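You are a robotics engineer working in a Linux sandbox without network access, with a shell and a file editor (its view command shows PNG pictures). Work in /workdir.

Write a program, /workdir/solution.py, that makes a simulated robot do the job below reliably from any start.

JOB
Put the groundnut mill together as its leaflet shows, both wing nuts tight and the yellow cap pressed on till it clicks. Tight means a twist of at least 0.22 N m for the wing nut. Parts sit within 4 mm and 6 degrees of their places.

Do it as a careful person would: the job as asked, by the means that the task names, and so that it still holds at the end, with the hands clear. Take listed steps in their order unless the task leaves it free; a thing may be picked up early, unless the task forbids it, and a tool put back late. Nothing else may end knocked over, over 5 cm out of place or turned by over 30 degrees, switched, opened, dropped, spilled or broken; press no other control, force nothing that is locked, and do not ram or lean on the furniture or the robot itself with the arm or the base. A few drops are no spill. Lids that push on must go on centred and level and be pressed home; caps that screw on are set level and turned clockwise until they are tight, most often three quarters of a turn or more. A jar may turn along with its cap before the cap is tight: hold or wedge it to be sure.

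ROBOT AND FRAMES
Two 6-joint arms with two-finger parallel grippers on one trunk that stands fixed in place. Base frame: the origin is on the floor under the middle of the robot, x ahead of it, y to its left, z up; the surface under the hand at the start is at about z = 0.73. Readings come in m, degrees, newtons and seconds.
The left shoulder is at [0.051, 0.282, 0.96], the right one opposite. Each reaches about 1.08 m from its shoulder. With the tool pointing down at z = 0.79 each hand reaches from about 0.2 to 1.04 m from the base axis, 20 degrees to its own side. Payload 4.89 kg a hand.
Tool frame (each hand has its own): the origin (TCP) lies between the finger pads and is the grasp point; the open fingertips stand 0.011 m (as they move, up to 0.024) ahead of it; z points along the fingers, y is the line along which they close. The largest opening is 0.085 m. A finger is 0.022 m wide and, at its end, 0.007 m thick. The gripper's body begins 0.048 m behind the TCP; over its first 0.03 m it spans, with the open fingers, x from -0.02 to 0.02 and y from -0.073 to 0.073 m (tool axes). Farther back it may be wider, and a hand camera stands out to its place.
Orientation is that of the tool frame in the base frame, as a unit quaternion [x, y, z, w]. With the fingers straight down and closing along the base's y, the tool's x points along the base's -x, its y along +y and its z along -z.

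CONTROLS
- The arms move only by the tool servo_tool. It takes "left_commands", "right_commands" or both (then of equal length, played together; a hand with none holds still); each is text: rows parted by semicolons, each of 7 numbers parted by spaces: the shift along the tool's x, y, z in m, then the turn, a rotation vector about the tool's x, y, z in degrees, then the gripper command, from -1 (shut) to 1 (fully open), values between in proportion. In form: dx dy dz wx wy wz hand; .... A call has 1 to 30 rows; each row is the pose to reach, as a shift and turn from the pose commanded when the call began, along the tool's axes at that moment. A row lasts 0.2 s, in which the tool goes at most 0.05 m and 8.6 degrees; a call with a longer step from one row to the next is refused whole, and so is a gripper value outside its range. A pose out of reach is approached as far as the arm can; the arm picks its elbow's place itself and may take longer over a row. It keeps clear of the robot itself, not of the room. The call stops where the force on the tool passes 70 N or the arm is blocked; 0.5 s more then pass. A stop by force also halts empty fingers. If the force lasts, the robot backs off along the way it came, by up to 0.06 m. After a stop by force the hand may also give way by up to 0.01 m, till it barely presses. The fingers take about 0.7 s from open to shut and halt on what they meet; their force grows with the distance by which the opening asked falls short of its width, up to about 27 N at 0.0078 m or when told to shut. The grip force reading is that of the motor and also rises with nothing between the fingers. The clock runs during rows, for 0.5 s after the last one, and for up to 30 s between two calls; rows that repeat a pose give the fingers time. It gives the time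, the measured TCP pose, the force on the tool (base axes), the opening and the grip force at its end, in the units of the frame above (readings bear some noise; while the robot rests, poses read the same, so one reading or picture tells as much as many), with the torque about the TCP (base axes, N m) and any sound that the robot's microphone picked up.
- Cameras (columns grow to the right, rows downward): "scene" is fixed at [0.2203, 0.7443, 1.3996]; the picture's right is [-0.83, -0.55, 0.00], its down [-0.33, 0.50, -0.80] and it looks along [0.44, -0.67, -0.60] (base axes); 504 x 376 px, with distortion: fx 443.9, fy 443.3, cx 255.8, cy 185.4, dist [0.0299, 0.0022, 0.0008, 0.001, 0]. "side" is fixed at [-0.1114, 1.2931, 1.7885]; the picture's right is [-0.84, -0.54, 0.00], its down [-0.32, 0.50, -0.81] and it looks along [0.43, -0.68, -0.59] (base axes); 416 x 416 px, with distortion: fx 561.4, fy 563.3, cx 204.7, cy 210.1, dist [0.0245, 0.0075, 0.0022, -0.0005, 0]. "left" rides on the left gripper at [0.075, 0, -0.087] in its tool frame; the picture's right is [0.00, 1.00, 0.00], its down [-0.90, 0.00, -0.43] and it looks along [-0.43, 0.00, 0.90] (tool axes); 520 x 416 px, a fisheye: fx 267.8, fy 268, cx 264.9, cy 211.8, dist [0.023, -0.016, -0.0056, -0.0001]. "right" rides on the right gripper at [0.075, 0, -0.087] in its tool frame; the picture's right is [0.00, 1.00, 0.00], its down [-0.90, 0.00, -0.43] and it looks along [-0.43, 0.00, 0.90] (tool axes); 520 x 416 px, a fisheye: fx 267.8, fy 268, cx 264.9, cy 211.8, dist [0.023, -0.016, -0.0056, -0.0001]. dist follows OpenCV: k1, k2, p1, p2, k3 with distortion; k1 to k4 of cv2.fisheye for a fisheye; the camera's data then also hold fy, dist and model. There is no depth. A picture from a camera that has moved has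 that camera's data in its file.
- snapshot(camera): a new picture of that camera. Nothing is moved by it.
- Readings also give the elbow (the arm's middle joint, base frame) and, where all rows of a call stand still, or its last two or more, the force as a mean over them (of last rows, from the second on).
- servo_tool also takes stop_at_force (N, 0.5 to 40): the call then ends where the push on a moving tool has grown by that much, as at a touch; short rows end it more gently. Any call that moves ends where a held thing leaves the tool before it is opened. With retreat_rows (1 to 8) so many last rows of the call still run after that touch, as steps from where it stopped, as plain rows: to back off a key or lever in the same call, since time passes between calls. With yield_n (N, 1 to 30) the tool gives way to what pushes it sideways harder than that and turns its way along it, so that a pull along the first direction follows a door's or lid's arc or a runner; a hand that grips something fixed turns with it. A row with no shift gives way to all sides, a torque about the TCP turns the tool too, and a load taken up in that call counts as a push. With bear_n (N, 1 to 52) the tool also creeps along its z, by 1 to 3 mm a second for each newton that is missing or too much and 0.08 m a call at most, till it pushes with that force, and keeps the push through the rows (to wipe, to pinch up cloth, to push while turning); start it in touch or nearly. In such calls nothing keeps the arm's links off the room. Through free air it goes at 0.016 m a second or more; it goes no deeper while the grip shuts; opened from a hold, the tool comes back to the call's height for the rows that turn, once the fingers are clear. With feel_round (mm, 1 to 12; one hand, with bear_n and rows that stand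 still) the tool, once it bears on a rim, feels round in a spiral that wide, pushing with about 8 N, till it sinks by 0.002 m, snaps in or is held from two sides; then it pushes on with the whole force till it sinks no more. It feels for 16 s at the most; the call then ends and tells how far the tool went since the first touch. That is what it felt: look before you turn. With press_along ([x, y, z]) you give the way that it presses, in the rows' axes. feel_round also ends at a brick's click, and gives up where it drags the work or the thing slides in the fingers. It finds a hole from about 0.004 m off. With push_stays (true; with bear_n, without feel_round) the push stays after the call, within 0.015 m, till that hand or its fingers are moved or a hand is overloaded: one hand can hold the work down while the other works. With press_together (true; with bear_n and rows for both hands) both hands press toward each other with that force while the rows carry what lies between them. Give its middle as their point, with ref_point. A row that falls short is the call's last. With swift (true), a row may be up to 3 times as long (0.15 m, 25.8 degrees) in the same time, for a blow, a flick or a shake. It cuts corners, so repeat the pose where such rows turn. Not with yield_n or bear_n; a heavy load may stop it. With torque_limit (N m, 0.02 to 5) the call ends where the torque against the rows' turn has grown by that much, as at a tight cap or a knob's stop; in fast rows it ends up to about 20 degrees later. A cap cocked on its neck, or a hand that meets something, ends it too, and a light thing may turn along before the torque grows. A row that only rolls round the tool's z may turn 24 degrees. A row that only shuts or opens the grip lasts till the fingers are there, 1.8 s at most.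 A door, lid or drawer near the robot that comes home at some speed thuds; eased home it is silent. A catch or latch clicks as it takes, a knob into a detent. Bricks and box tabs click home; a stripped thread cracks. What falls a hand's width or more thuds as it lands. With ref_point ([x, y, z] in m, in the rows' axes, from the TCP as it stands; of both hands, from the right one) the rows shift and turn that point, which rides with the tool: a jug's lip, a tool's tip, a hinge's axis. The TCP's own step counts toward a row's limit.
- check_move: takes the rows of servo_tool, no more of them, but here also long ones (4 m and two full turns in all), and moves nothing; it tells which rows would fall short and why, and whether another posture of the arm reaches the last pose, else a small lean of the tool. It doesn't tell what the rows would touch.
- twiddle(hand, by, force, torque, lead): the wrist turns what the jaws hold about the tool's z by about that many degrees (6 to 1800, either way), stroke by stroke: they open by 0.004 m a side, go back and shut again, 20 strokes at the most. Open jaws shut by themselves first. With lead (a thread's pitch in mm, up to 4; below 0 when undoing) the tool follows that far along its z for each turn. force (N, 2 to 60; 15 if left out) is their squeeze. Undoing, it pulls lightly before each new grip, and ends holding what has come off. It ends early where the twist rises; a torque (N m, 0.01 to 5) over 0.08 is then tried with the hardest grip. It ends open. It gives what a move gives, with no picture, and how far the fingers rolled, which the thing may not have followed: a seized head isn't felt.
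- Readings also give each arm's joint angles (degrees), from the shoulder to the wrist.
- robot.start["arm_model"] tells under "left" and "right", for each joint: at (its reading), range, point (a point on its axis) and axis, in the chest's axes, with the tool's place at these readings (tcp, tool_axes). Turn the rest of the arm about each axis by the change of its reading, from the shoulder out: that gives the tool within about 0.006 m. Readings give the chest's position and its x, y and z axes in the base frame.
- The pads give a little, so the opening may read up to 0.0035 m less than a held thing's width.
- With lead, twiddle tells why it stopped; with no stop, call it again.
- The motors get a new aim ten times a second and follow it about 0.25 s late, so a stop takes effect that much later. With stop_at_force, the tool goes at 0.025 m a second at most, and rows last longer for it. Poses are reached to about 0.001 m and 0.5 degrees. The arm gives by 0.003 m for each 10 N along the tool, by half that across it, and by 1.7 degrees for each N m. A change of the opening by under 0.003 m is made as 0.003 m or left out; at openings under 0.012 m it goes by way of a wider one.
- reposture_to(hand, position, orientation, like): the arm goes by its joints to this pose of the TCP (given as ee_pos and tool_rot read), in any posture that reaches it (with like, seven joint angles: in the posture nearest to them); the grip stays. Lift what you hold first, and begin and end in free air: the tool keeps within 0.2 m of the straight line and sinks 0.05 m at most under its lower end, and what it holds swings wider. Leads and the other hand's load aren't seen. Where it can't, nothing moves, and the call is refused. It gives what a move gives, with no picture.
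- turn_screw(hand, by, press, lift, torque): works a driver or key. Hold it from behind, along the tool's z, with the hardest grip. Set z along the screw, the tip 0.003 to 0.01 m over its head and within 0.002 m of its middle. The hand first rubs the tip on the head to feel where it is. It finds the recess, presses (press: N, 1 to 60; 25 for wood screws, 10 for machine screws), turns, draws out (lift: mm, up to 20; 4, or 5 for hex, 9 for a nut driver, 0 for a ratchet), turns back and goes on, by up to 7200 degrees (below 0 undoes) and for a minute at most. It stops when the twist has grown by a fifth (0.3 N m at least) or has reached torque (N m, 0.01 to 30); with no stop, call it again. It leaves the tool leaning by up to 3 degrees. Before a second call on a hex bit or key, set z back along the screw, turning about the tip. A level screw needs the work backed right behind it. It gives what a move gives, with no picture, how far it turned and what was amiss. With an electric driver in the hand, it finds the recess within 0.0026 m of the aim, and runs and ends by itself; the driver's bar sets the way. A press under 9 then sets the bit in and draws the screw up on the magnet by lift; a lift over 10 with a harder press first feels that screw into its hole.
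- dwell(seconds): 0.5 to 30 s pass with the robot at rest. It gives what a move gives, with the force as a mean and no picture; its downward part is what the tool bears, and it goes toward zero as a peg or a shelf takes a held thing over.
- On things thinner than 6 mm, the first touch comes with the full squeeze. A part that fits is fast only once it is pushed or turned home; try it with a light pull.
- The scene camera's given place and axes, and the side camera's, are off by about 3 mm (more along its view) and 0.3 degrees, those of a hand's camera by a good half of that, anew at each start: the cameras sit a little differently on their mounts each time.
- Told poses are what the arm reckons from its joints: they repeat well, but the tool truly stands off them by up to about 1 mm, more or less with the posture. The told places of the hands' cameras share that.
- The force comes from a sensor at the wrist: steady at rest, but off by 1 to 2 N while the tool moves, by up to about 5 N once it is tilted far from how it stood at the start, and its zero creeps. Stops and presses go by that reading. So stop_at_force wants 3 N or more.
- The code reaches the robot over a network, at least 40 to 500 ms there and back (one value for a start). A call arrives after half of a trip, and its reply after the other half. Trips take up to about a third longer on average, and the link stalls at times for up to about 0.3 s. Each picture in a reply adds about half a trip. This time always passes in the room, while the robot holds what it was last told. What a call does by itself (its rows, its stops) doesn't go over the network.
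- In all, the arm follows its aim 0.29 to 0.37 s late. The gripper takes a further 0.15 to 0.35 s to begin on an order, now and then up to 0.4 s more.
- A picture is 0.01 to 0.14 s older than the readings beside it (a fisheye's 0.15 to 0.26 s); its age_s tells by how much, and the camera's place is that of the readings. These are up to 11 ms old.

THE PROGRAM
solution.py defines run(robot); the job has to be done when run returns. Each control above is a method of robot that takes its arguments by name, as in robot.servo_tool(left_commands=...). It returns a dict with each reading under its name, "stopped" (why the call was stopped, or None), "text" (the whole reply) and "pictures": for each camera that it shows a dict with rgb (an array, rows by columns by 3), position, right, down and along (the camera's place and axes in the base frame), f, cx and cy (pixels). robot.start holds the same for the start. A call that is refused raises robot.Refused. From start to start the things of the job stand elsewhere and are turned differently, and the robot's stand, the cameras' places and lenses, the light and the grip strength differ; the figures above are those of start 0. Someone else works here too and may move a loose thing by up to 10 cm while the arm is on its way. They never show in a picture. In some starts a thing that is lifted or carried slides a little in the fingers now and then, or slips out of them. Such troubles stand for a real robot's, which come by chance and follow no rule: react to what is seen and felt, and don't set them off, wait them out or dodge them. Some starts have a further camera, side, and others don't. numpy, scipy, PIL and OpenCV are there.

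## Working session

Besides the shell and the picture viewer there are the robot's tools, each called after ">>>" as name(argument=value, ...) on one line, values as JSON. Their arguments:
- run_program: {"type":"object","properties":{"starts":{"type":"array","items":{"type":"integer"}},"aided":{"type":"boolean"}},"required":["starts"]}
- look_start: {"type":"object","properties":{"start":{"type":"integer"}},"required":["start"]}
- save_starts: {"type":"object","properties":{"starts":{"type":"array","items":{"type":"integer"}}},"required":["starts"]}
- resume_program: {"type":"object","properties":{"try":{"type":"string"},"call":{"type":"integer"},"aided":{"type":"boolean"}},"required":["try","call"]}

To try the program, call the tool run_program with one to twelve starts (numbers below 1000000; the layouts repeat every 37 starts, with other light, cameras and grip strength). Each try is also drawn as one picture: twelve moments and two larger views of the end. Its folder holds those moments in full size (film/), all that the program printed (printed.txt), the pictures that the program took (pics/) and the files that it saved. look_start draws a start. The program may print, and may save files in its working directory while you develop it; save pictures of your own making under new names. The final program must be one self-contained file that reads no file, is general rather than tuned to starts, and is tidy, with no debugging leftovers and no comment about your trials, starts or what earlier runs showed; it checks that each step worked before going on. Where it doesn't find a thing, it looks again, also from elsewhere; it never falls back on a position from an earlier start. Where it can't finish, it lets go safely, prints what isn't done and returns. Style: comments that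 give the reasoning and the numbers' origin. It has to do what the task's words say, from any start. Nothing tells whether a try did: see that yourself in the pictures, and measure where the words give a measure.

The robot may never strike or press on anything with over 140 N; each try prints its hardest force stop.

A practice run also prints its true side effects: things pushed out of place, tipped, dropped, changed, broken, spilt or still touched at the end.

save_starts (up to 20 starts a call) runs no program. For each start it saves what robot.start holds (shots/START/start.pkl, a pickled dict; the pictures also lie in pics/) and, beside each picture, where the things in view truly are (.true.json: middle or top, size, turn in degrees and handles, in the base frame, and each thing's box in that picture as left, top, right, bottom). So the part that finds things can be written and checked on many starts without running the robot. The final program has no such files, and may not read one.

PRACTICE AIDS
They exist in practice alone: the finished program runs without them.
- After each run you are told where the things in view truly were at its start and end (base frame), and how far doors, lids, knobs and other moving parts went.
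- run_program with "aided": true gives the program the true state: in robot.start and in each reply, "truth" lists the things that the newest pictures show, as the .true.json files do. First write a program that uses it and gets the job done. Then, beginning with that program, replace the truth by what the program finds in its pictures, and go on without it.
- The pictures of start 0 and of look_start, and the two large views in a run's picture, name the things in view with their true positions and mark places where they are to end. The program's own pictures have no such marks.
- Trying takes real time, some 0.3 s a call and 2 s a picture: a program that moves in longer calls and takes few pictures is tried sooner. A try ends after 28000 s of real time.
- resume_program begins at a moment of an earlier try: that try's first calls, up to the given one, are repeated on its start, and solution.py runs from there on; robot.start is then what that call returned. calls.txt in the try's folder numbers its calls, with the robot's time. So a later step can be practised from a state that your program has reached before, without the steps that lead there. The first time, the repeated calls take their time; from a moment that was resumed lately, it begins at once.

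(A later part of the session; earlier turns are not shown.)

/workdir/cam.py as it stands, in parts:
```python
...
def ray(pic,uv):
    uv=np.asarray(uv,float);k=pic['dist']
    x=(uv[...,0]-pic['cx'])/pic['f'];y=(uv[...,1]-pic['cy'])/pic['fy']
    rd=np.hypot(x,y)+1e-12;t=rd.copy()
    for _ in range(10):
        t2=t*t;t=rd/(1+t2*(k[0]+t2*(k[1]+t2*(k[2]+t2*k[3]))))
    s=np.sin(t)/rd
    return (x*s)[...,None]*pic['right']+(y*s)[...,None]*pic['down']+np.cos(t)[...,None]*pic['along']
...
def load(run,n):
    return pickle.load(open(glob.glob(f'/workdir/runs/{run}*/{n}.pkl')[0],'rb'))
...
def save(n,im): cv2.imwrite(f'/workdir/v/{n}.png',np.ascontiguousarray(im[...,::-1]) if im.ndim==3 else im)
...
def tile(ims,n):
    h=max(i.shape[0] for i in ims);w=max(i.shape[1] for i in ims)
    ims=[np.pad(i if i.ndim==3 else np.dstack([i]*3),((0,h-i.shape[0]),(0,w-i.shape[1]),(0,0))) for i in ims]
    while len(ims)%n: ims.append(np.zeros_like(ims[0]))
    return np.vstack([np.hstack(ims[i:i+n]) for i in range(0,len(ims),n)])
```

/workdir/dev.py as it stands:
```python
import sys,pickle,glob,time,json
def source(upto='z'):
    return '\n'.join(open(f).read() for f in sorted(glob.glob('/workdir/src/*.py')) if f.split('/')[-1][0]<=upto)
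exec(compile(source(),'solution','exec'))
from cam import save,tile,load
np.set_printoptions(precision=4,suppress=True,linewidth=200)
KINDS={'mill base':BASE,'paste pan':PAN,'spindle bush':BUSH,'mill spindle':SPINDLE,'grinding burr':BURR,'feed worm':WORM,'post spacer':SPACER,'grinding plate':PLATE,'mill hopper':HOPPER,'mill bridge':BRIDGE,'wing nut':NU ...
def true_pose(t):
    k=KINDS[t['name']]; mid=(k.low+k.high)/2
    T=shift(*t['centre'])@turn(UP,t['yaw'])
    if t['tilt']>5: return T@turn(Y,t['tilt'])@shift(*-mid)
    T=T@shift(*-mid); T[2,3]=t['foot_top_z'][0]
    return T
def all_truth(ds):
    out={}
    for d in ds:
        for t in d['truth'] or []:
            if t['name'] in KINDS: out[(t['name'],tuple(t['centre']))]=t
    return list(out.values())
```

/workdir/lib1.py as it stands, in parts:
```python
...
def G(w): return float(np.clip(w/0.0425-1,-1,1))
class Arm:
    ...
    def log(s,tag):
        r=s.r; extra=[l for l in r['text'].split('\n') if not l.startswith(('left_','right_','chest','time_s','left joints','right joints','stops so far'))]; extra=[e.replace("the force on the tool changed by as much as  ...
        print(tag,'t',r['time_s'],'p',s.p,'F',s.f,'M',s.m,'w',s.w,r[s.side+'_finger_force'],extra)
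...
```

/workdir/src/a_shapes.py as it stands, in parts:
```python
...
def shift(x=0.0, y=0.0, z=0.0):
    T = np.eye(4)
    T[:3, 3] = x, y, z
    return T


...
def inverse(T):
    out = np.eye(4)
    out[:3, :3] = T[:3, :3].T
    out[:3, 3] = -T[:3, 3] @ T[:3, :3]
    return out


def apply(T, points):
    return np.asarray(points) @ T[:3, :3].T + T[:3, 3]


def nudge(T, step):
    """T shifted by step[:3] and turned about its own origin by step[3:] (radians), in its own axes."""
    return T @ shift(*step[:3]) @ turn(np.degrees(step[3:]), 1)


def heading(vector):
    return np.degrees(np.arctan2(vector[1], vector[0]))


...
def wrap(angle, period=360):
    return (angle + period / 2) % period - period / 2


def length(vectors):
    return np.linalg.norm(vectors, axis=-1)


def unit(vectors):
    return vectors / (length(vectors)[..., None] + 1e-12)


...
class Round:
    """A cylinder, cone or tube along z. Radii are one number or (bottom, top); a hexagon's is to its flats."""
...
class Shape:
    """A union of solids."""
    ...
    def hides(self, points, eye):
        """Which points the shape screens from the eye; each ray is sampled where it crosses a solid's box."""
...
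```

View /workdir/v/a.png

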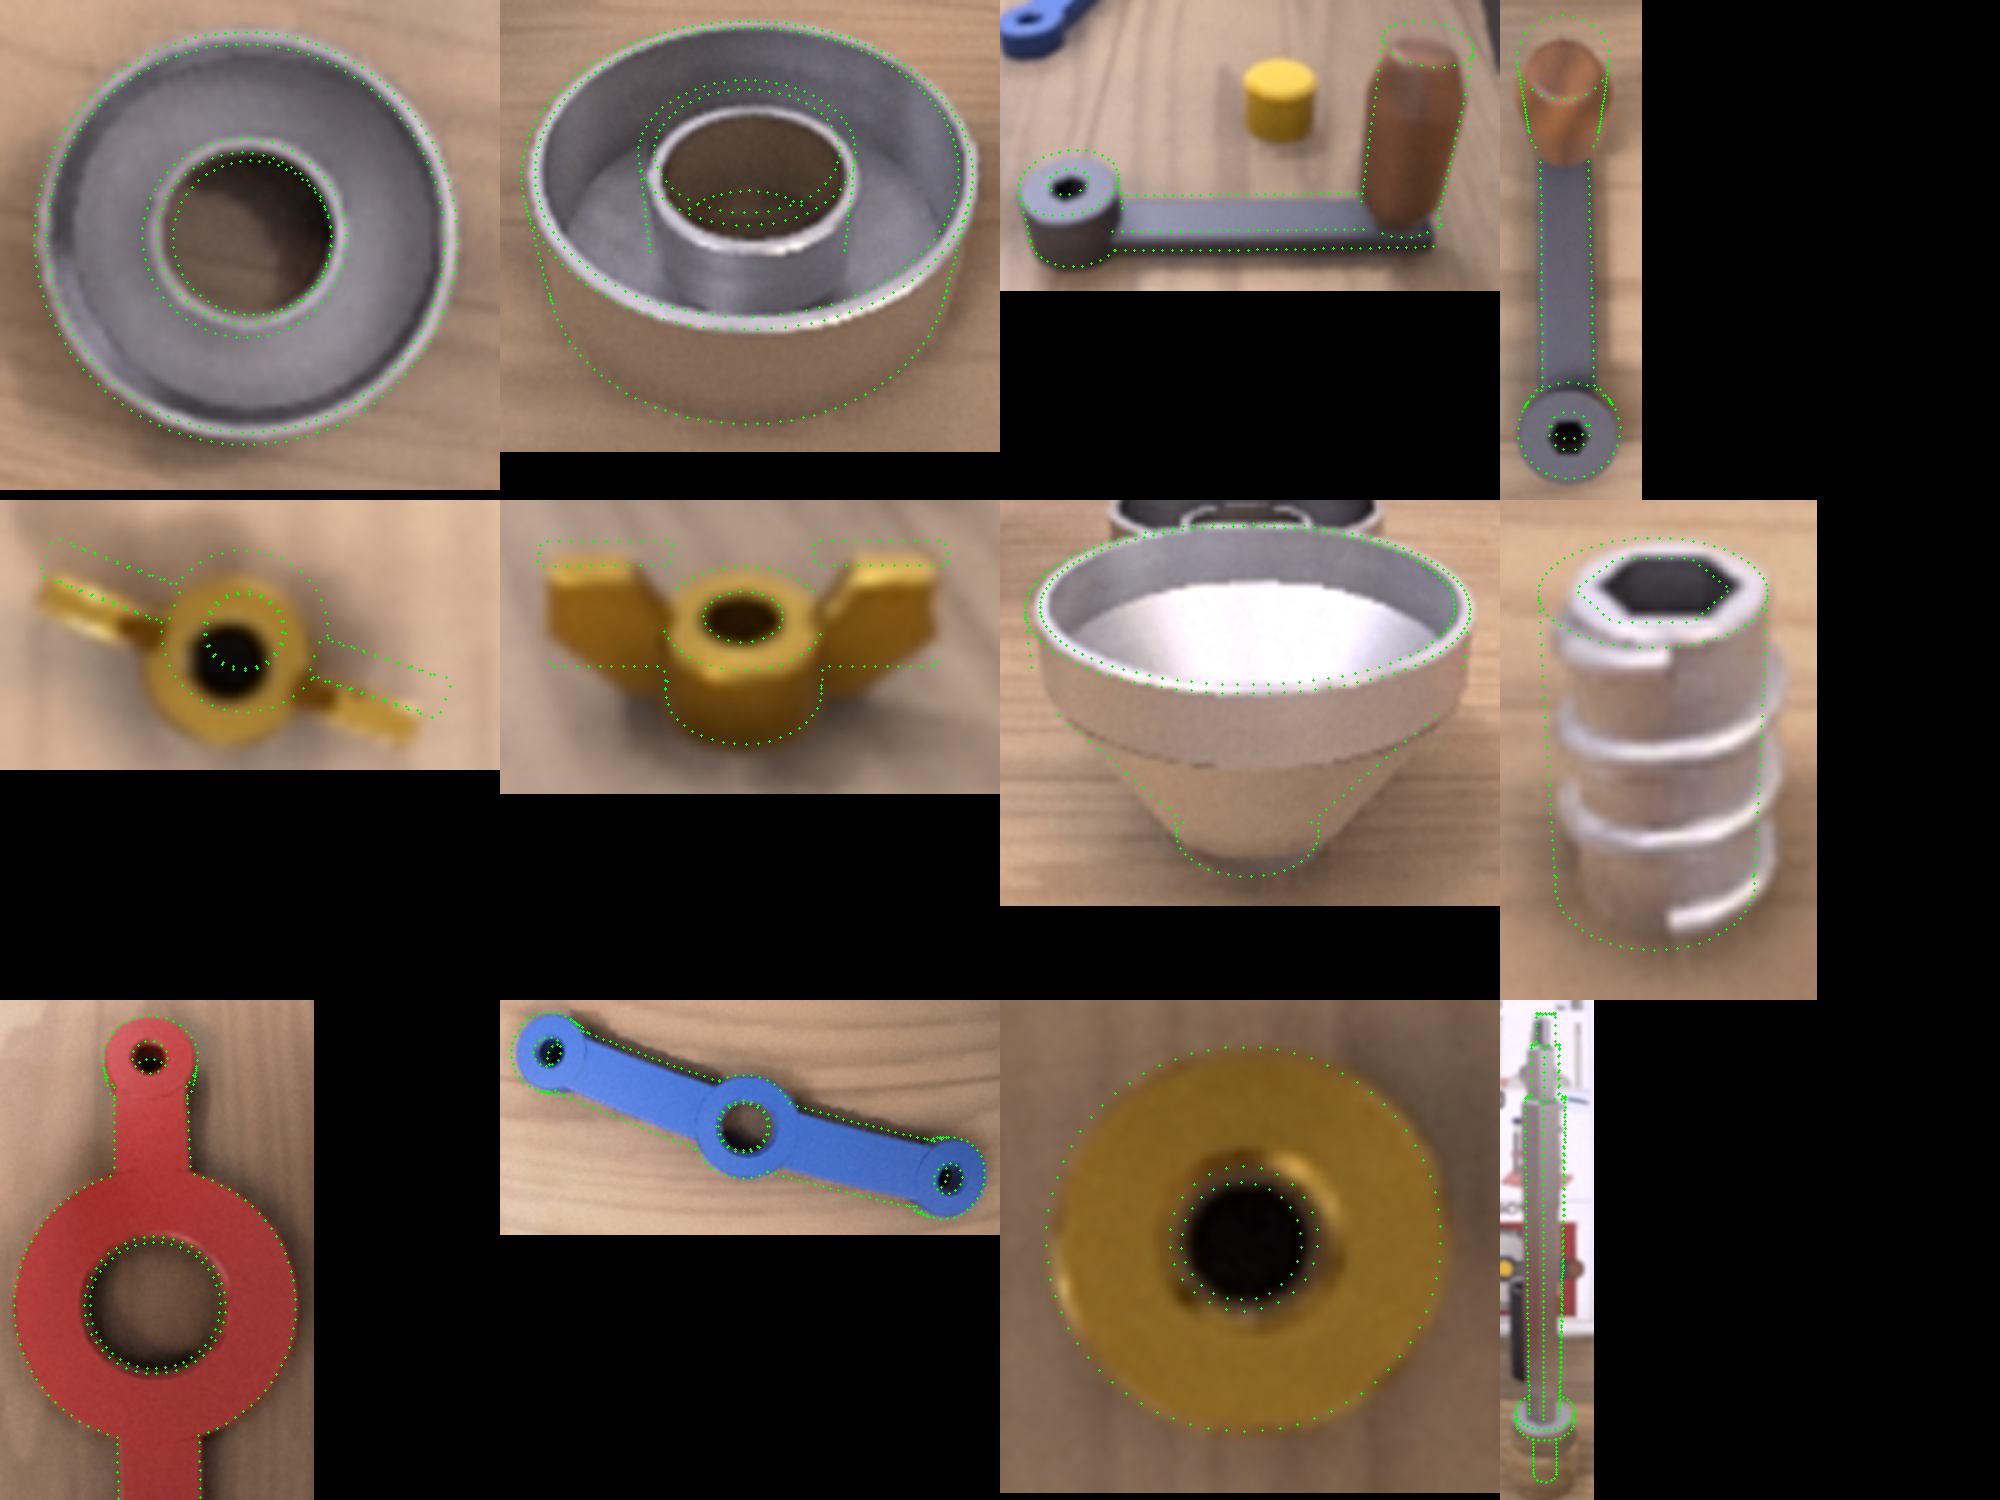

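```bash
cd /workdir/src && cat > c_gripper.py <<'E'


# ---------------------------------------------------------------------------------------- gripper

OPEN = 0.085
PALM = 0.048  # from the TCP back to the gripper's body
CAMERA = np.array([0.075, 0.0, -0.087])
GAZE = np.array([-0.43, 0.0, 0.903])


def fingertip(opening):
    """How far the tips stand ahead of the TCP: they swing on 57.5 mm links, from 11 mm open to 24 mm shut."""
    return np.sqrt(0.0575 ** 2 - (opening / 2 - 0.0057) ** 2) - 0.0333


class Link:
    """A finger link: a flat bar with round ends between two (y, z) points."""

    def __init__(self, a, b, radius, half_width):
        self.a, self.b, self.radius, self.half_width = np.array(a), np.array(b), radius, half_width
        self.low = np.r_[-half_width, np.minimum(a, b) - radius]
        self.high = np.r_[half_width, np.maximum(a, b) + radius]

    def distance(self, points):
        p, along = points[..., 1:] - self.a, self.b - self.a
        side = length(p - np.clip(p @ along / (along @ along), 0, 1)[..., None] * along) - self.radius
        end = abs(points[..., 0]) - self.half_width
        return np.hypot(np.maximum(side, 0), np.maximum(end, 0)) + np.minimum(np.maximum(side, end), 0)


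def gripper(opening):
    """The hand in the tool frame, without its camera; sizes from the task's text and the hand's own pictures."""
    tip, face = fingertip(opening), opening / 2
    swing = np.arcsin(0.0368 / 0.0575) - np.arcsin((face - 0.0057) / 0.0575)
    knuckle = np.array([face + 0.0078, tip - 0.045])
    back = knuckle + (0.018, -0.0065)
    elbow = np.array([0.0306, -0.0837]) + 0.0318 * np.array([np.cos(swing - 0.13), np.sin(swing - 0.13)])
    solids = [Box((-0.02, 0.02), (-0.03, 0.03), (-0.1, -PALM)), Round(0.038, (-0.15, -0.078))]
    for side in (-1, 1):
        m = np.array([side, 1])
        solids += [Box((-0.011, 0.011), sorted(side * np.array([face, face + 0.007])), (tip - 0.0375, tip)),
                   Link(m * (face + 0.008, tip - 0.033), m * back, 0.006, 0.008),
                   Link(m * (0.0135, -0.0772), m * knuckle, 0.006, 0.02),
                   Link(m * elbow, m * back, 0.006, 0.014),
                   Link(m * (0.0306, -0.0837), m * elbow, 0.007, 0.014)]
    return Shape(*solids)
E
cd /workdir; python3 - <<'E'
exec(open('/workdir/dev.py').read())
import cam
ims=[]
for run,n in [('005','nut'),('019','crank_held'),('019','nut_tight'),('019','cap_done'),('016','nut_t0'),('015','hopper_held')]:
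    try: d=load(run,n)
    except Exception as e: print(run,n,e); continue
    pic=d['pic']; G=gripper(d['w'])
    p=dict(pic); p.update(position=np.array([0.075,0,-0.0877]),right=Y,along=unit(GAZE),down=np.cross(unit(GAZE),Y))
    uv=np.stack(np.meshgrid(np.arange(520.),np.arange(416.)),-1).reshape(-1,2)
    P=p['position']+cam.ray(p,uv)*0.2
    t=time.time(); m=G.hides(P,p['position']).reshape(416,520); print(d['w'],time.time()-t)
    im=(255*(pic['rgb']/255.)**0.6).astype(np.uint8); im[m^cv2.erode(m.astype(np.uint8),np.ones((3,3))).astype(bool)]=(0,255,0)
    ims.append(cv2.resize(im[::-1,::-1][:220],None,fx=1.8,fy=1.8))
save('a',tile(ims,2))
E
```

```text
Traceback (most recent call last):
  File "<stdin>", line 7, in <module>
KeyError: 'w'
```

View /workdir/v/a.png

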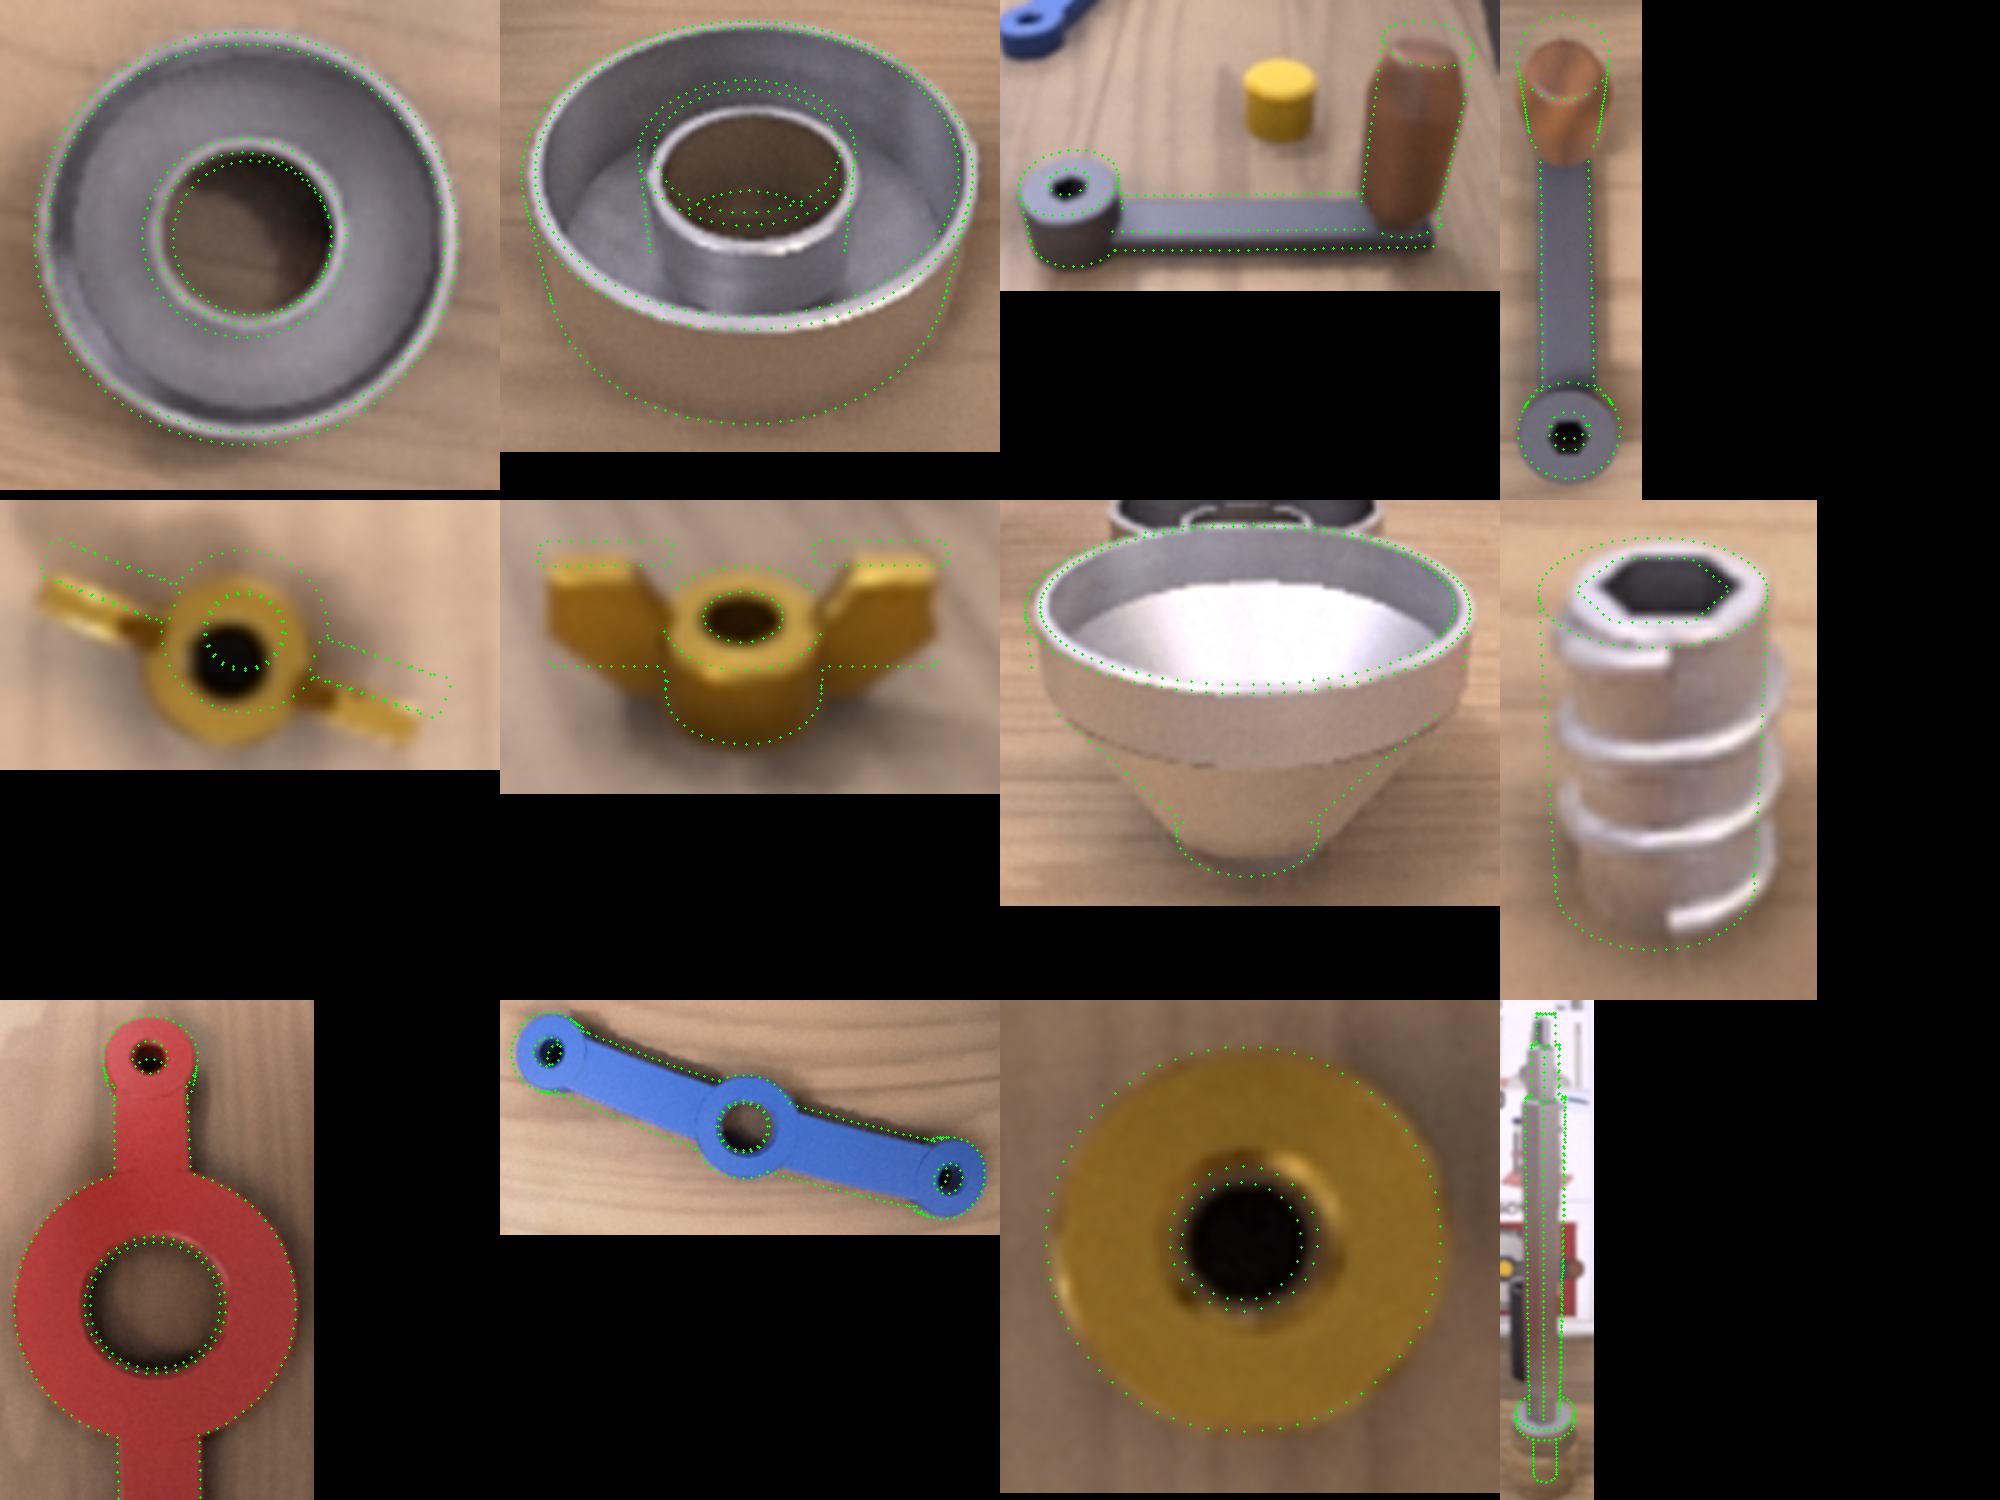

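```bash
cd /workdir; cat > t_mask.py <<'E'
exec(open('/workdir/dev.py').read())
import cam
ims=[]
for run,n in [('005','nut'),('019','crank_held'),('019','nut_tight'),('016','nut_t0')]:
    d=load(run,n)
    pic=d['pic']; G=gripper(d.get('w',0.085))
    p=dict(pic); p.update(position=np.array([0.075,0,-0.0877]),right=Y,along=unit(GAZE),down=np.cross(unit(GAZE),Y))
    uv=np.stack(np.meshgrid(np.arange(520.),np.arange(416.)),-1).reshape(-1,2)
    P=p['position']+cam.ray(p,uv)*0.2
    t=time.time(); m=G.hides(P,p['position']).reshape(416,520); print(d.get('w'),time.time()-t)
    im=(255*(pic['rgb']/255.)**0.6).astype(np.uint8); im[m^cv2.erode(m.astype(np.uint8),np.ones((3,3))).astype(bool)]=(0,255,0)
    ims.append(cv2.resize(im[::-1,::-1][:220],None,fx=1.5,fy=1.5))
save('a',tile(ims,2))
E
python3 t_mask.py
```

```text
None 0.313676118850708
0.0259 0.29783058166503906
0.0167 0.29091644287109375
0.0504 0.31168556213378906
```

View /workdir/v/a.png

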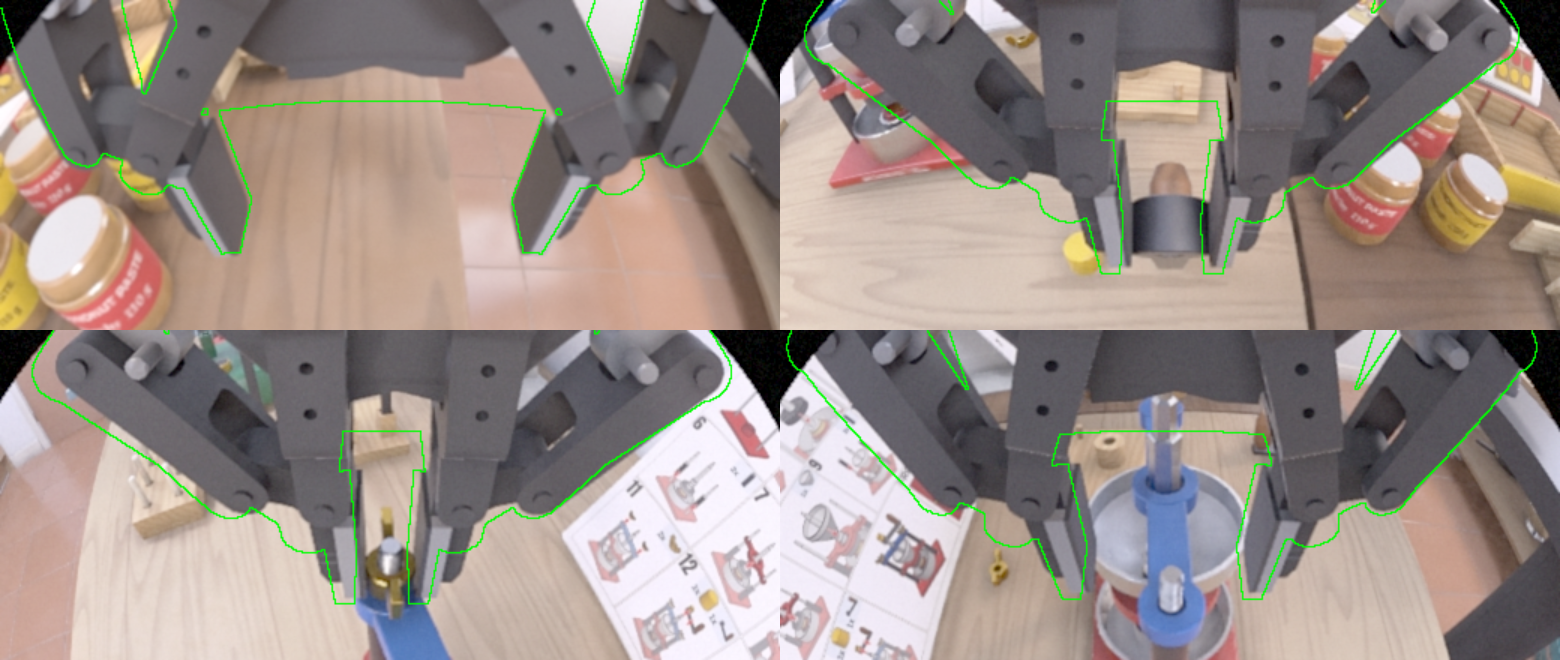

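```bash
cd /workdir/src && python3 - <<'E'
s=open('c_gripper.py').read()
s=s.replace("knuckle = np.array([face + 0.0078, tip - 0.045])\n    back = knuckle + (0.018, -0.0065)","knuckle = np.array([face + 0.0078, tip - 0.048])\n    back = knuckle + (0.018, -0.0035)")
s=s.replace("""                   Link(m * (face + 0.008, tip - 0.033), m * back, 0.006, 0.008),
""","""                   Link(m * (face + 0.007, tip - 0.012), m * knuckle, 0.005, 0.007),
                   Link(m * knuckle, m * back, 0.006, 0.008),
""")
open('c_gripper.py','w').write(s)
E
cat > d_view.py <<'E'


# --------------------------------------------------------------------------------------- pictures

class Part:
    """A shape at a pose."""

    def __init__(self, kind, pose):
        self.kind, self.pose = kind, pose

    @property
    def middle(self):
        return apply(self.pose, (self.kind.low + self.kind.high) / 2)

    def distance(self, points):
        return self.kind.distance(apply(inverse(self.pose), points))

    def hides(self, points, eye):
        back = inverse(self.pose)
        return self.kind.hides(apply(back, points), apply(back, eye))


def camera_pose(picture):
    T = shift(*picture['position'])
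    u, _, v = np.linalg.svd(np.column_stack([picture[k] for k in ('right', 'down', 'along')]))
    T[:3, :3] = u @ v
    return T


def sample(image, pixels):
    """The image's values at pixels (an array of rows by columns by 2); 0 outside it."""
    return cv2.remap(image, pixels.astype(np.float32), None, cv2.INTER_LINEAR)


class View:
    """A picture from a hand camera."""

    def __init__(self, picture, arm):
        self.arm, self.told = arm, camera_pose(picture)
        self.focal, self.centre = np.array([picture['f'], picture['fy']]), np.array([picture['cx'], picture['cy']])
        self.bend = np.r_[picture['dist'][3::-1], 1]
        self.tool = self.told @ inverse(arm.mount)
        self.hand = Part(gripper(arm.opening), self.tool)
        self.rgb = cv2.GaussianBlur(picture['rgb'].astype(np.float32), (0, 0), 0.6)

    @property
    def pose(self):
        return self.told @ self.arm.mount_error

    @property
    def eye(self):
        return self.pose[:3, 3]

    def project(self, points):
        p = apply(inverse(self.pose), points)
        r = length(p[..., :2]) + 1e-12
        angle = np.minimum(np.arctan2(r, p[..., 2]), 1.4)
        return self.centre + self.focal * p[..., :2] * (angle * np.polyval(self.bend, angle ** 2) / r)[..., None]

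    def shows(self, pixels):
        """The fisheye's picture is a circle of about 1.04 rad, cut by the sensor's sides."""
        size = np.array(self.rgb.shape[1::-1])
        return (length((pixels - self.centre) / self.focal) < 1.0) & np.all((pixels > 4) & (pixels < size - 5), axis=-1)


STEP = 0.5  # px between the samples across an edge
CLEAR_EDGE = 8.0  # grey levels per px: well over wood grain and noise, well under a part's outline


class Edges:
    """A part's visible edges in some views, with how sharply each picture changes across them."""

    def __init__(self, part, views, others=(), reach=3.0):
        self.offsets = np.arange(-reach, reach + STEP / 2, STEP)
        found = [self.read(part, view, others) for view in views]
        self.view_of = np.repeat(np.arange(len(views)), [len(f[0]) for f in found])
        self.points, self.slopes, self.profiles = map(np.vstack, zip(*found))

    def read(self, part, view, others):
        eye = apply(inverse(part.pose), view.eye)
        local, directions = part.kind.edges(eye)
        points, directions = apply(part.pose, local), directions @ part.pose[:3, :3].T
        pixels = view.project(points)
        along = view.project(points + 1e-4 * directions) - pixels
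        k = np.flatnonzero(view.shows(pixels) & (length(along) * length(points - view.eye) > 1e-4 * 0.3 * view.focal[0]))
        for screen in (view.hand, part, *others):
            k = k[~screen.hides(points[k], view.eye)]
        if not len(k):
            return np.empty((0, 3)), np.empty((0, 3)), np.empty((0, len(self.offsets)))
        points, pixels, along = points[k], pixels[k], unit(along[k])
        across = along[:, ::-1] * (1, -1)
        slopes = np.stack([((view.project(points + 1e-4 * e) - pixels) * across).sum(1) / 1e-4 for e in np.eye(3)], 1)
        line = pixels[:, None] + self.offsets[:, None] * across[:, None]

        def change(way):
            return length(sample(view.rgb, line + 0.7 * way[:, None]) - sample(view.rgb, line - 0.7 * way[:, None])) / 2.4

        # An edge that runs another way than the model's changes the picture along the model's edge, too.
        return points, slopes, np.maximum(change(across) - 0.7 * change(along), 0)

    def motion(self, frame):
        """px that each edge moves across itself per metre and radian of a step in the given frame."""
        axes = frame[:3, :3]
        return np.hstack([self.slopes @ axes, np.cross(self.points - frame[:3, 3], self.slopes) @ axes])

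    def peaks(self):
        """For each edge the offset (px) of the nearest sharp change in the picture, and its weight (0 to 1)."""
        p = self.profiles
        before, at, after = p[:, :-2], p[:, 1:-1], p[:, 2:]
        weight = at ** 2 / (at ** 2 + CLEAR_EDGE ** 2) * ((at > before) & (at >= after))
        k = np.argmax(weight * np.exp(-self.offsets[1:-1] ** 2 / 4), axis=1)
        before, at, after, weight = (a[np.arange(len(k)), k] for a in (before, at, after, weight))
        return self.offsets[1:-1][k] + STEP * (after - before) / np.maximum(4 * at - 2 * before - 2 * after, 1e-6) * (weight > 0), weight

    def support(self):
        """The share of the edges that the pictures show where the model has them."""
        offset, weight = self.peaks()
        return (weight * np.exp(-offset ** 2 / 2)).sum() / (len(weight) + 8)


def solve(motion, offset, weight):
    """Robust least squares for a step, in units of its expected size."""
    step = np.zeros(motion.shape[1])
    for tolerance in (2.0, 1.2, 0.8, 0.6):
        w = weight / (1 + ((motion @ step - offset) / tolerance) ** 2) ** 2
        step = np.linalg.solve(motion.T @ (w[:, None] * motion) + np.eye(len(step)), motion.T @ (w * offset))
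    return step


def search(edges, motion):
    """The step that puts most edges on sharp changes: random steps, drawn ever closer round the best."""
    random = np.random.default_rng(0)
    every = slice(None, None, 1 + len(motion) // 500)
    motion, profiles = motion[every], edges.profiles[every]
    profiles = profiles ** 2 / (profiles ** 2 + (1.5 * CLEAR_EDGE) ** 2)
    mean, spread = np.zeros(motion.shape[1]), np.eye(motion.shape[1])
    for blur in (1.5, 1.0, 0.6, 0.4):
        smooth = ndimage.gaussian_filter1d(profiles, blur / STEP, axis=1)
        steps = np.vstack([mean, random.multivariate_normal(mean, spread, 700)])
        k = np.clip(np.rint((steps @ motion.T - edges.offsets[0]) / STEP).astype(int), 0, len(edges.offsets) - 1)
        merit = smooth[np.arange(len(motion)), k].mean(1) - 0.002 * (steps ** 2).sum(1)
        best = steps[np.argsort(-merit)[:40]]
        mean, spread = best[:5].mean(0), np.cov(best.T) + 1e-4 * np.eye(len(mean))
    return mean


def fit(part, views, play, others=(), frame=None, wide=True):
    """Moves the part to where the views show its edges, and returns their support.

    play is the expected size of the shifts along, and the turns about, the axes of frame
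    (level axes at the part's middle, if none is given).
    """
    frame = shift(*part.middle) if frame is None else frame
    play = np.r_[play[:3], np.radians(play[3:])]
    free = np.flatnonzero(play)
    for stage in ('search', 'refine', 'refine')[not wide:]:
        edges = Edges(part, views, others, 12.0 if stage == 'search' else 3.0)
        if len(edges.points) < 12:
            return 0.0
        motion = (edges.motion(frame) * play)[:, free]
        step = np.zeros(6)
        step[free] = search(edges, motion) if stage == 'search' else solve(motion, *edges.peaks())
        moved = nudge(frame, step * play)
        part.pose, frame = moved @ inverse(frame) @ part.pose, moved
    return Edges(part, views, others).support()


def calibrate(parts, views):
    """Corrects the cameras' mounts so that views from all sides agree on where the upright parts stand."""
    arms = list(dict.fromkeys(view.arm for view in views))
    mount_play = np.r_[[0.002] * 3, np.radians([0.2] * 3)]
    part_play = np.r_[0.003, 0.003, 0, 0, 0, np.radians(2)]
    for _ in range(3):
        rows = []
        for i, part in enumerate(parts):
            edges = Edges(part, views, [p for p in parts if p is not part])
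            motion = np.zeros((len(edges.points), len(arms) + len(parts), 6))
            motion[:, len(arms) + i] = edges.motion(part.pose) * part_play
            for k, view in enumerate(views):
                mine = edges.view_of == k
                motion[mine, arms.index(view.arm)] = -edges.motion(view.pose)[mine] * mount_play
            rows.append((motion.reshape(len(motion), -1), *edges.peaks()))
        steps = solve(*map(np.concatenate, zip(*rows))).reshape(-1, 6)
        for arm, step in zip(arms, steps):
            arm.mount_error = nudge(arm.mount_error, step * mount_play)
        for part, step in zip(parts, steps[len(arms):]):
            part.pose = nudge(part.pose, step * part_play)
E
cd /workdir; cat >> dev.py <<'E'
class FakeArm:
    def __init__(s,name):
        s.name=name; s.opening=0.085; s.mount_error=np.eye(4)
        s.mount=np.eye(4); a=unit(np.array([-0.4305,0,0.9026])); s.mount[:3,:3]=np.c_[Y,np.cross(a,Y),a]; s.mount[:3,3]=[0.075,0,-0.0877]
def survey_data(start,run='023'):
    ds=[load(f'{run}_start{start}/'[:-1]+'','s%02d'%k) if 0 else pickle.load(open(f'/workdir/runs/{run}_start{start}/s%02d.pkl'%k,'rb')) for k in range(16)]
    arms=[FakeArm('left'),FakeArm('right')]
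    return [View(d['pic'],arms[k//8]) for k,d in enumerate(ds)],all_truth(ds),arms
STARTS=[1,2,3,5,6,8,15,16,18,25,29,36]
def draw(parts,view,focus=None,size=400,gamma=1,others=()):
    pts=[]
    for p in parts:
        e=Edges(p,[view],others); 
        if len(e.points): pts.append(view.project(e.points))
    if not pts: return np.zeros((size,size,3),np.uint8)
    uv=np.vstack(pts); c=(uv.min(0)+uv.max(0))/2; half=max((uv.max(0)-uv.min(0)).max()/2+6,12)
    s=size/(2*half); M=np.array([[s,0,size/2-s*c[0]],[0,s,size/2-s*c[1]]])
    im=cv2.warpAffine(view.rgb,M,(size,size),flags=cv2.INTER_CUBIC); im=(255*(im.clip(0,255)/255)**gamma).astype(np.uint8)
    for u in uv@M[:,:2].T+M[:,2]: cv2.circle(im,tuple(np.round(u).astype(int)),1,(0,255,0),-1)
    return np.ascontiguousarray(im[::-1,::-1])
E
cat > t_cal.py <<'E'
exec(open('/workdir/dev.py').read())
import collections
E=collections.defaultdict(list)
for s in STARTS:
    views,TR,arms=survey_data(s); views=views[::2]
    TR=[t for t in TR if t['tilt']<5]
    parts=[Part(KINDS[t['name']],true_pose(t)) for t in TR]
    t0=time.time()
    use=[p for p in parts if p.kind in (BASE,PLATE,BRIDGE,BURR,HOPPER,PAN,CAP,BUSH,SPACER)]
    calibrate(use,views); calibrate(use,views); t1=time.time()
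    for p,t in zip(parts,TR):
        sup=fit(p,views,(0.003,0.003,0,0,0,3),[q for q in parts if q is not p])
        T=true_pose(t); E[p.kind.name].append(np.r_[1000*(p.pose[:2,3]-T[:2,3]),wrap(heading(p.pose[:,0])-t['yaw']),sup])
    print(s,'%.1f %.1f'%(t1-t0,time.time()-t1),*[np.r_[1000*a.mount_error[:3,3],Rotation.from_matrix(a.mount_error[:3,:3]).as_rotvec(degrees=True)].round(2) for a in arms])
for k,v in E.items(): v=np.array(v); print(k,len(v),v.mean(0).round(2),v.std(0).round(2),v[:,3].min().round(2))
E
python3 t_cal.py
```

```text
1 1.4 1.6 [-0.27  1.46 -0.05 -0.19  0.19  0.1 ] [ 2.07 -0.27 -4.26 -0.16  0.18  0.18]
2 1.5 1.7 [-0.41  1.55 -2.42  0.04  0.04 -0.18] [ 0.21  0.33 -4.06 -0.25  0.14 -0.27]
3 1.6 1.7 [ 0.91  3.47 -4.37 -0.08  0.1   0.04] [ 1.09  1.07 -4.36 -0.22 -0.22  0.01]
5 1.4 1.7 [-0.    2.11 -1.39 -0.14  0.02  0.24] [-0.62 -0.65  1.57 -0.16  0.12 -0.06]
6 1.5 1.7 [ 1.61  2.58 -1.01 -0.03  0.03 -0.14] [ 0.03  1.88  0.69 -0.12  0.17  0.17]
8 1.5 1.7 [ 1.3   0.79 -0.58 -0.15 -0.07 -0.03] [ 1.99  0.95 -2.85  0.05 -0.03 -0.27]
15 1.4 1.6 [-0.67  3.76 -2.08  0.05 -0.05  0.12] [ 0.39 -0.32 -1.87 -0.19  0.04 -0.03]
16 1.5 1.6 [ 1.15 -0.72 -2.9  -0.02  0.07 -0.04] [-0.14  1.17 -0.7  -0.27  0.06 -0.03]
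18 1.3 1.5 [ 1.98  1.7   0.67 -0.    0.13  0.2 ] [-1.19 -3.52  1.62 -0.28 -0.05  0.08]
25 1.5 1.7 [ 0.92  0.45 -0.65 -0.09  0.1  -0.09] [ 0.56  0.33 -0.41  0.14 -0.09 -0.24]
29 1.6 1.7 [ 0.24  1.02  2.26 -0.15  0.23  0.21] [-0.65  1.99  1.39  0.21 -0.09  0.11]
36 1.2 1.4 [-1.75  1.1  -1.48 -0.    0.27  0.07] [-0.25  1.16 -1.61  0.09  0.11 -0.19]
base 12 [ 0.06 -0.17 -0.02  0.48] [0.49 0.47 0.24 0.05] 0.4
pan 12 [ 0.36 -0.28  0.06  0.51] [0.82 0.78 0.24 0.04] 0.46
bush 12 [ 0.03 -0.19  0.02  0.55] [0.86 0.67 0.2  0.04] 0.48
spindle 12 [-0.03  0.02  0.32  0.38] [0.67 0.7  2.27 0.05] 0.3
burr 12 [-0.2   0.23 -0.16  0.65] [0.71 0.82 0.27 0.06] 0.56
worm 12 [-0.42 -0.11  0.08  0.58] [0.99 0.71 0.5  0.04] 0.5
spacer 39 [ 0.17 -0.26  0.05  0.63] [0.74 0.57 0.32 0.1 ] 0.42
plate 12 [-0.21 -0.14  0.03  0.58] [0.55 0.54 0.36 0.06] 0.48
hopper 12 [ 0.02  0.04 -0.01  0.65] [0.84 0.84 0.13 0.04] 0.56
bridge 12 [-0.55 -0.23 -0.06  0.57] [0.76 0.57 0.16 0.03] 0.53
crank 12 [-0.12 -0.46 -0.05  0.5 ] [0.85 0.7  0.44 0.06] 0.4
wing nut 24 [ 0.08 -0.3   0.13  0.43] [0.8  0.63 0.82 0.06] 0.33
```

```bash
cd /workdir; cat > t_col.py <<'E'
exec(open('/workdir/dev.py').read())
import collections
S=collections.defaultdict(list); rng=np.random.default_rng(0)
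for s in STARTS:
    views,TR,arms=survey_data(s); views=views[::2]
    parts=[Part(KINDS[t['name']],true_pose(t)) for t in TR]
    calibrate([p for p,t in zip(parts,TR) if t['tilt']<5],views)
    g=np.stack(np.meshgrid(np.arange(0.6,0.9,0.004),np.arange(-0.05,0.42,0.004),[TABLE]),-1).reshape(-1,3)
    ws=[]
    for v in views:
        uv=v.project(g); ok=v.shows(uv)&~v.hand.hides(g,v.eye)
        wood=np.median(sample(v.rgb,uv[None,ok])[0],0); ws.append(wood.astype(int))
        for p in parts: ok&=~Part(p.kind,p.pose).hides(g,v.eye)
        for p in parts: ok&=p.distance(g)>0.004
        S['wood'].append(np.log((sample(v.rgb,uv[None,ok])[0][::4]+8)/(wood+8)))
        for p in parts:
            k=p.kind; P=rng.uniform(k.low,k.high,(3000,3)); P=apply(p.pose,P[k.distance(P)<-0.001][:60])
            uv=v.project(P); ok=v.shows(uv)&~v.hand.hides(P,v.eye)
            if ok.any(): S[k.name].append(np.log((sample(v.rgb,uv[None,ok])[0]+8)/(wood+8)))
    print(s,*ws[:4],'|',*ws[4:6])
pickle.dump(dict(S),open('col.pkl','wb'))
cols={'wood':(150,120,60),'base':(255,0,0),'plate':(255,0,0),'bridge':(0,0,255),'burr':(0,160,0),'spacer':(0,0,0),'crank':(0,200,200),'bush':(200,120,0),'wing nut':(255,0,255),'cap':(230,230,0),'pan':(120,120,120),'hopper':(120,120,220),'worm':(200,150,200)}
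ims=[np.full((600,600,3),255,np.uint8) for _ in range(3)]
for n,c in cols.items():
    if n not in S: continue
    v=np.vstack(S[n]); v=v[rng.permutation(len(v))[:12000 if n=='wood' else 1500]]; a=v[:,0]-v[:,1]; b=v[:,2]-v[:,1]; l=v.mean(1)
    for im,(x,y) in zip(ims,((a,b),(b-a,l/2),(b,l/2))):
        im[np.clip(300-y*250,0,599).astype(int),np.clip(300+x*250,0,599).astype(int)]=c
for im in ims:
    for k in range(50,600,50): im[k,::6]=200; im[::6,k]=200
save('a',tile(ims,3))
E
python3 t_col.py
```

```text
1 [213 158 120] [198 144 110] [216 160 124] [248 189 145] | [253 189 139] [212 145 106]
2 [155 121 104] [145 114  99] [152 121 105] [162 129 112] | [147 112  93] [131 100  85]
3 [149 109  87] [136 100  80] [163 121  97] [143 104  82] | [156 116  94] [148 111  91]
5 [188 144 123] [188 138 120] [195 147 129] [179 132 113] | [168 124 107] [150 104  92]
6 [153 128 120] [153 127 120] [147 125 122] [148 124 118] | [159 131 125] [161 128 123]
8 [179 145 129] [181 142 125] [189 147 131] [188 147 129] | [159 129 113] [172 129 115]
15 [116  87  79] [130  98  88] [133 100  90] [128  96  85] | [128  96  86] [112  80  73]
16 [157 125 105] [160 126 106] [170 137 117] [175 138 118] | [156 118  98] [142 102  86]
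18 [165 126  99] [145 108  86] [165 126 103] [170 130 103] | [139 105  86] [130 101  84]
25 [204 155 144] [200 145 133] [210 159 148] [228 169 157] | [187 149 138] [198 140 133]
29 [193 153 135] [169 133 119] [185 148 137] [194 158 141] | [174 136 116] [169 124 110]
36 [136 109 101] [138 114 105] [147 120 112] [148 121 110] | [128 103  95] [134 103  97]
```

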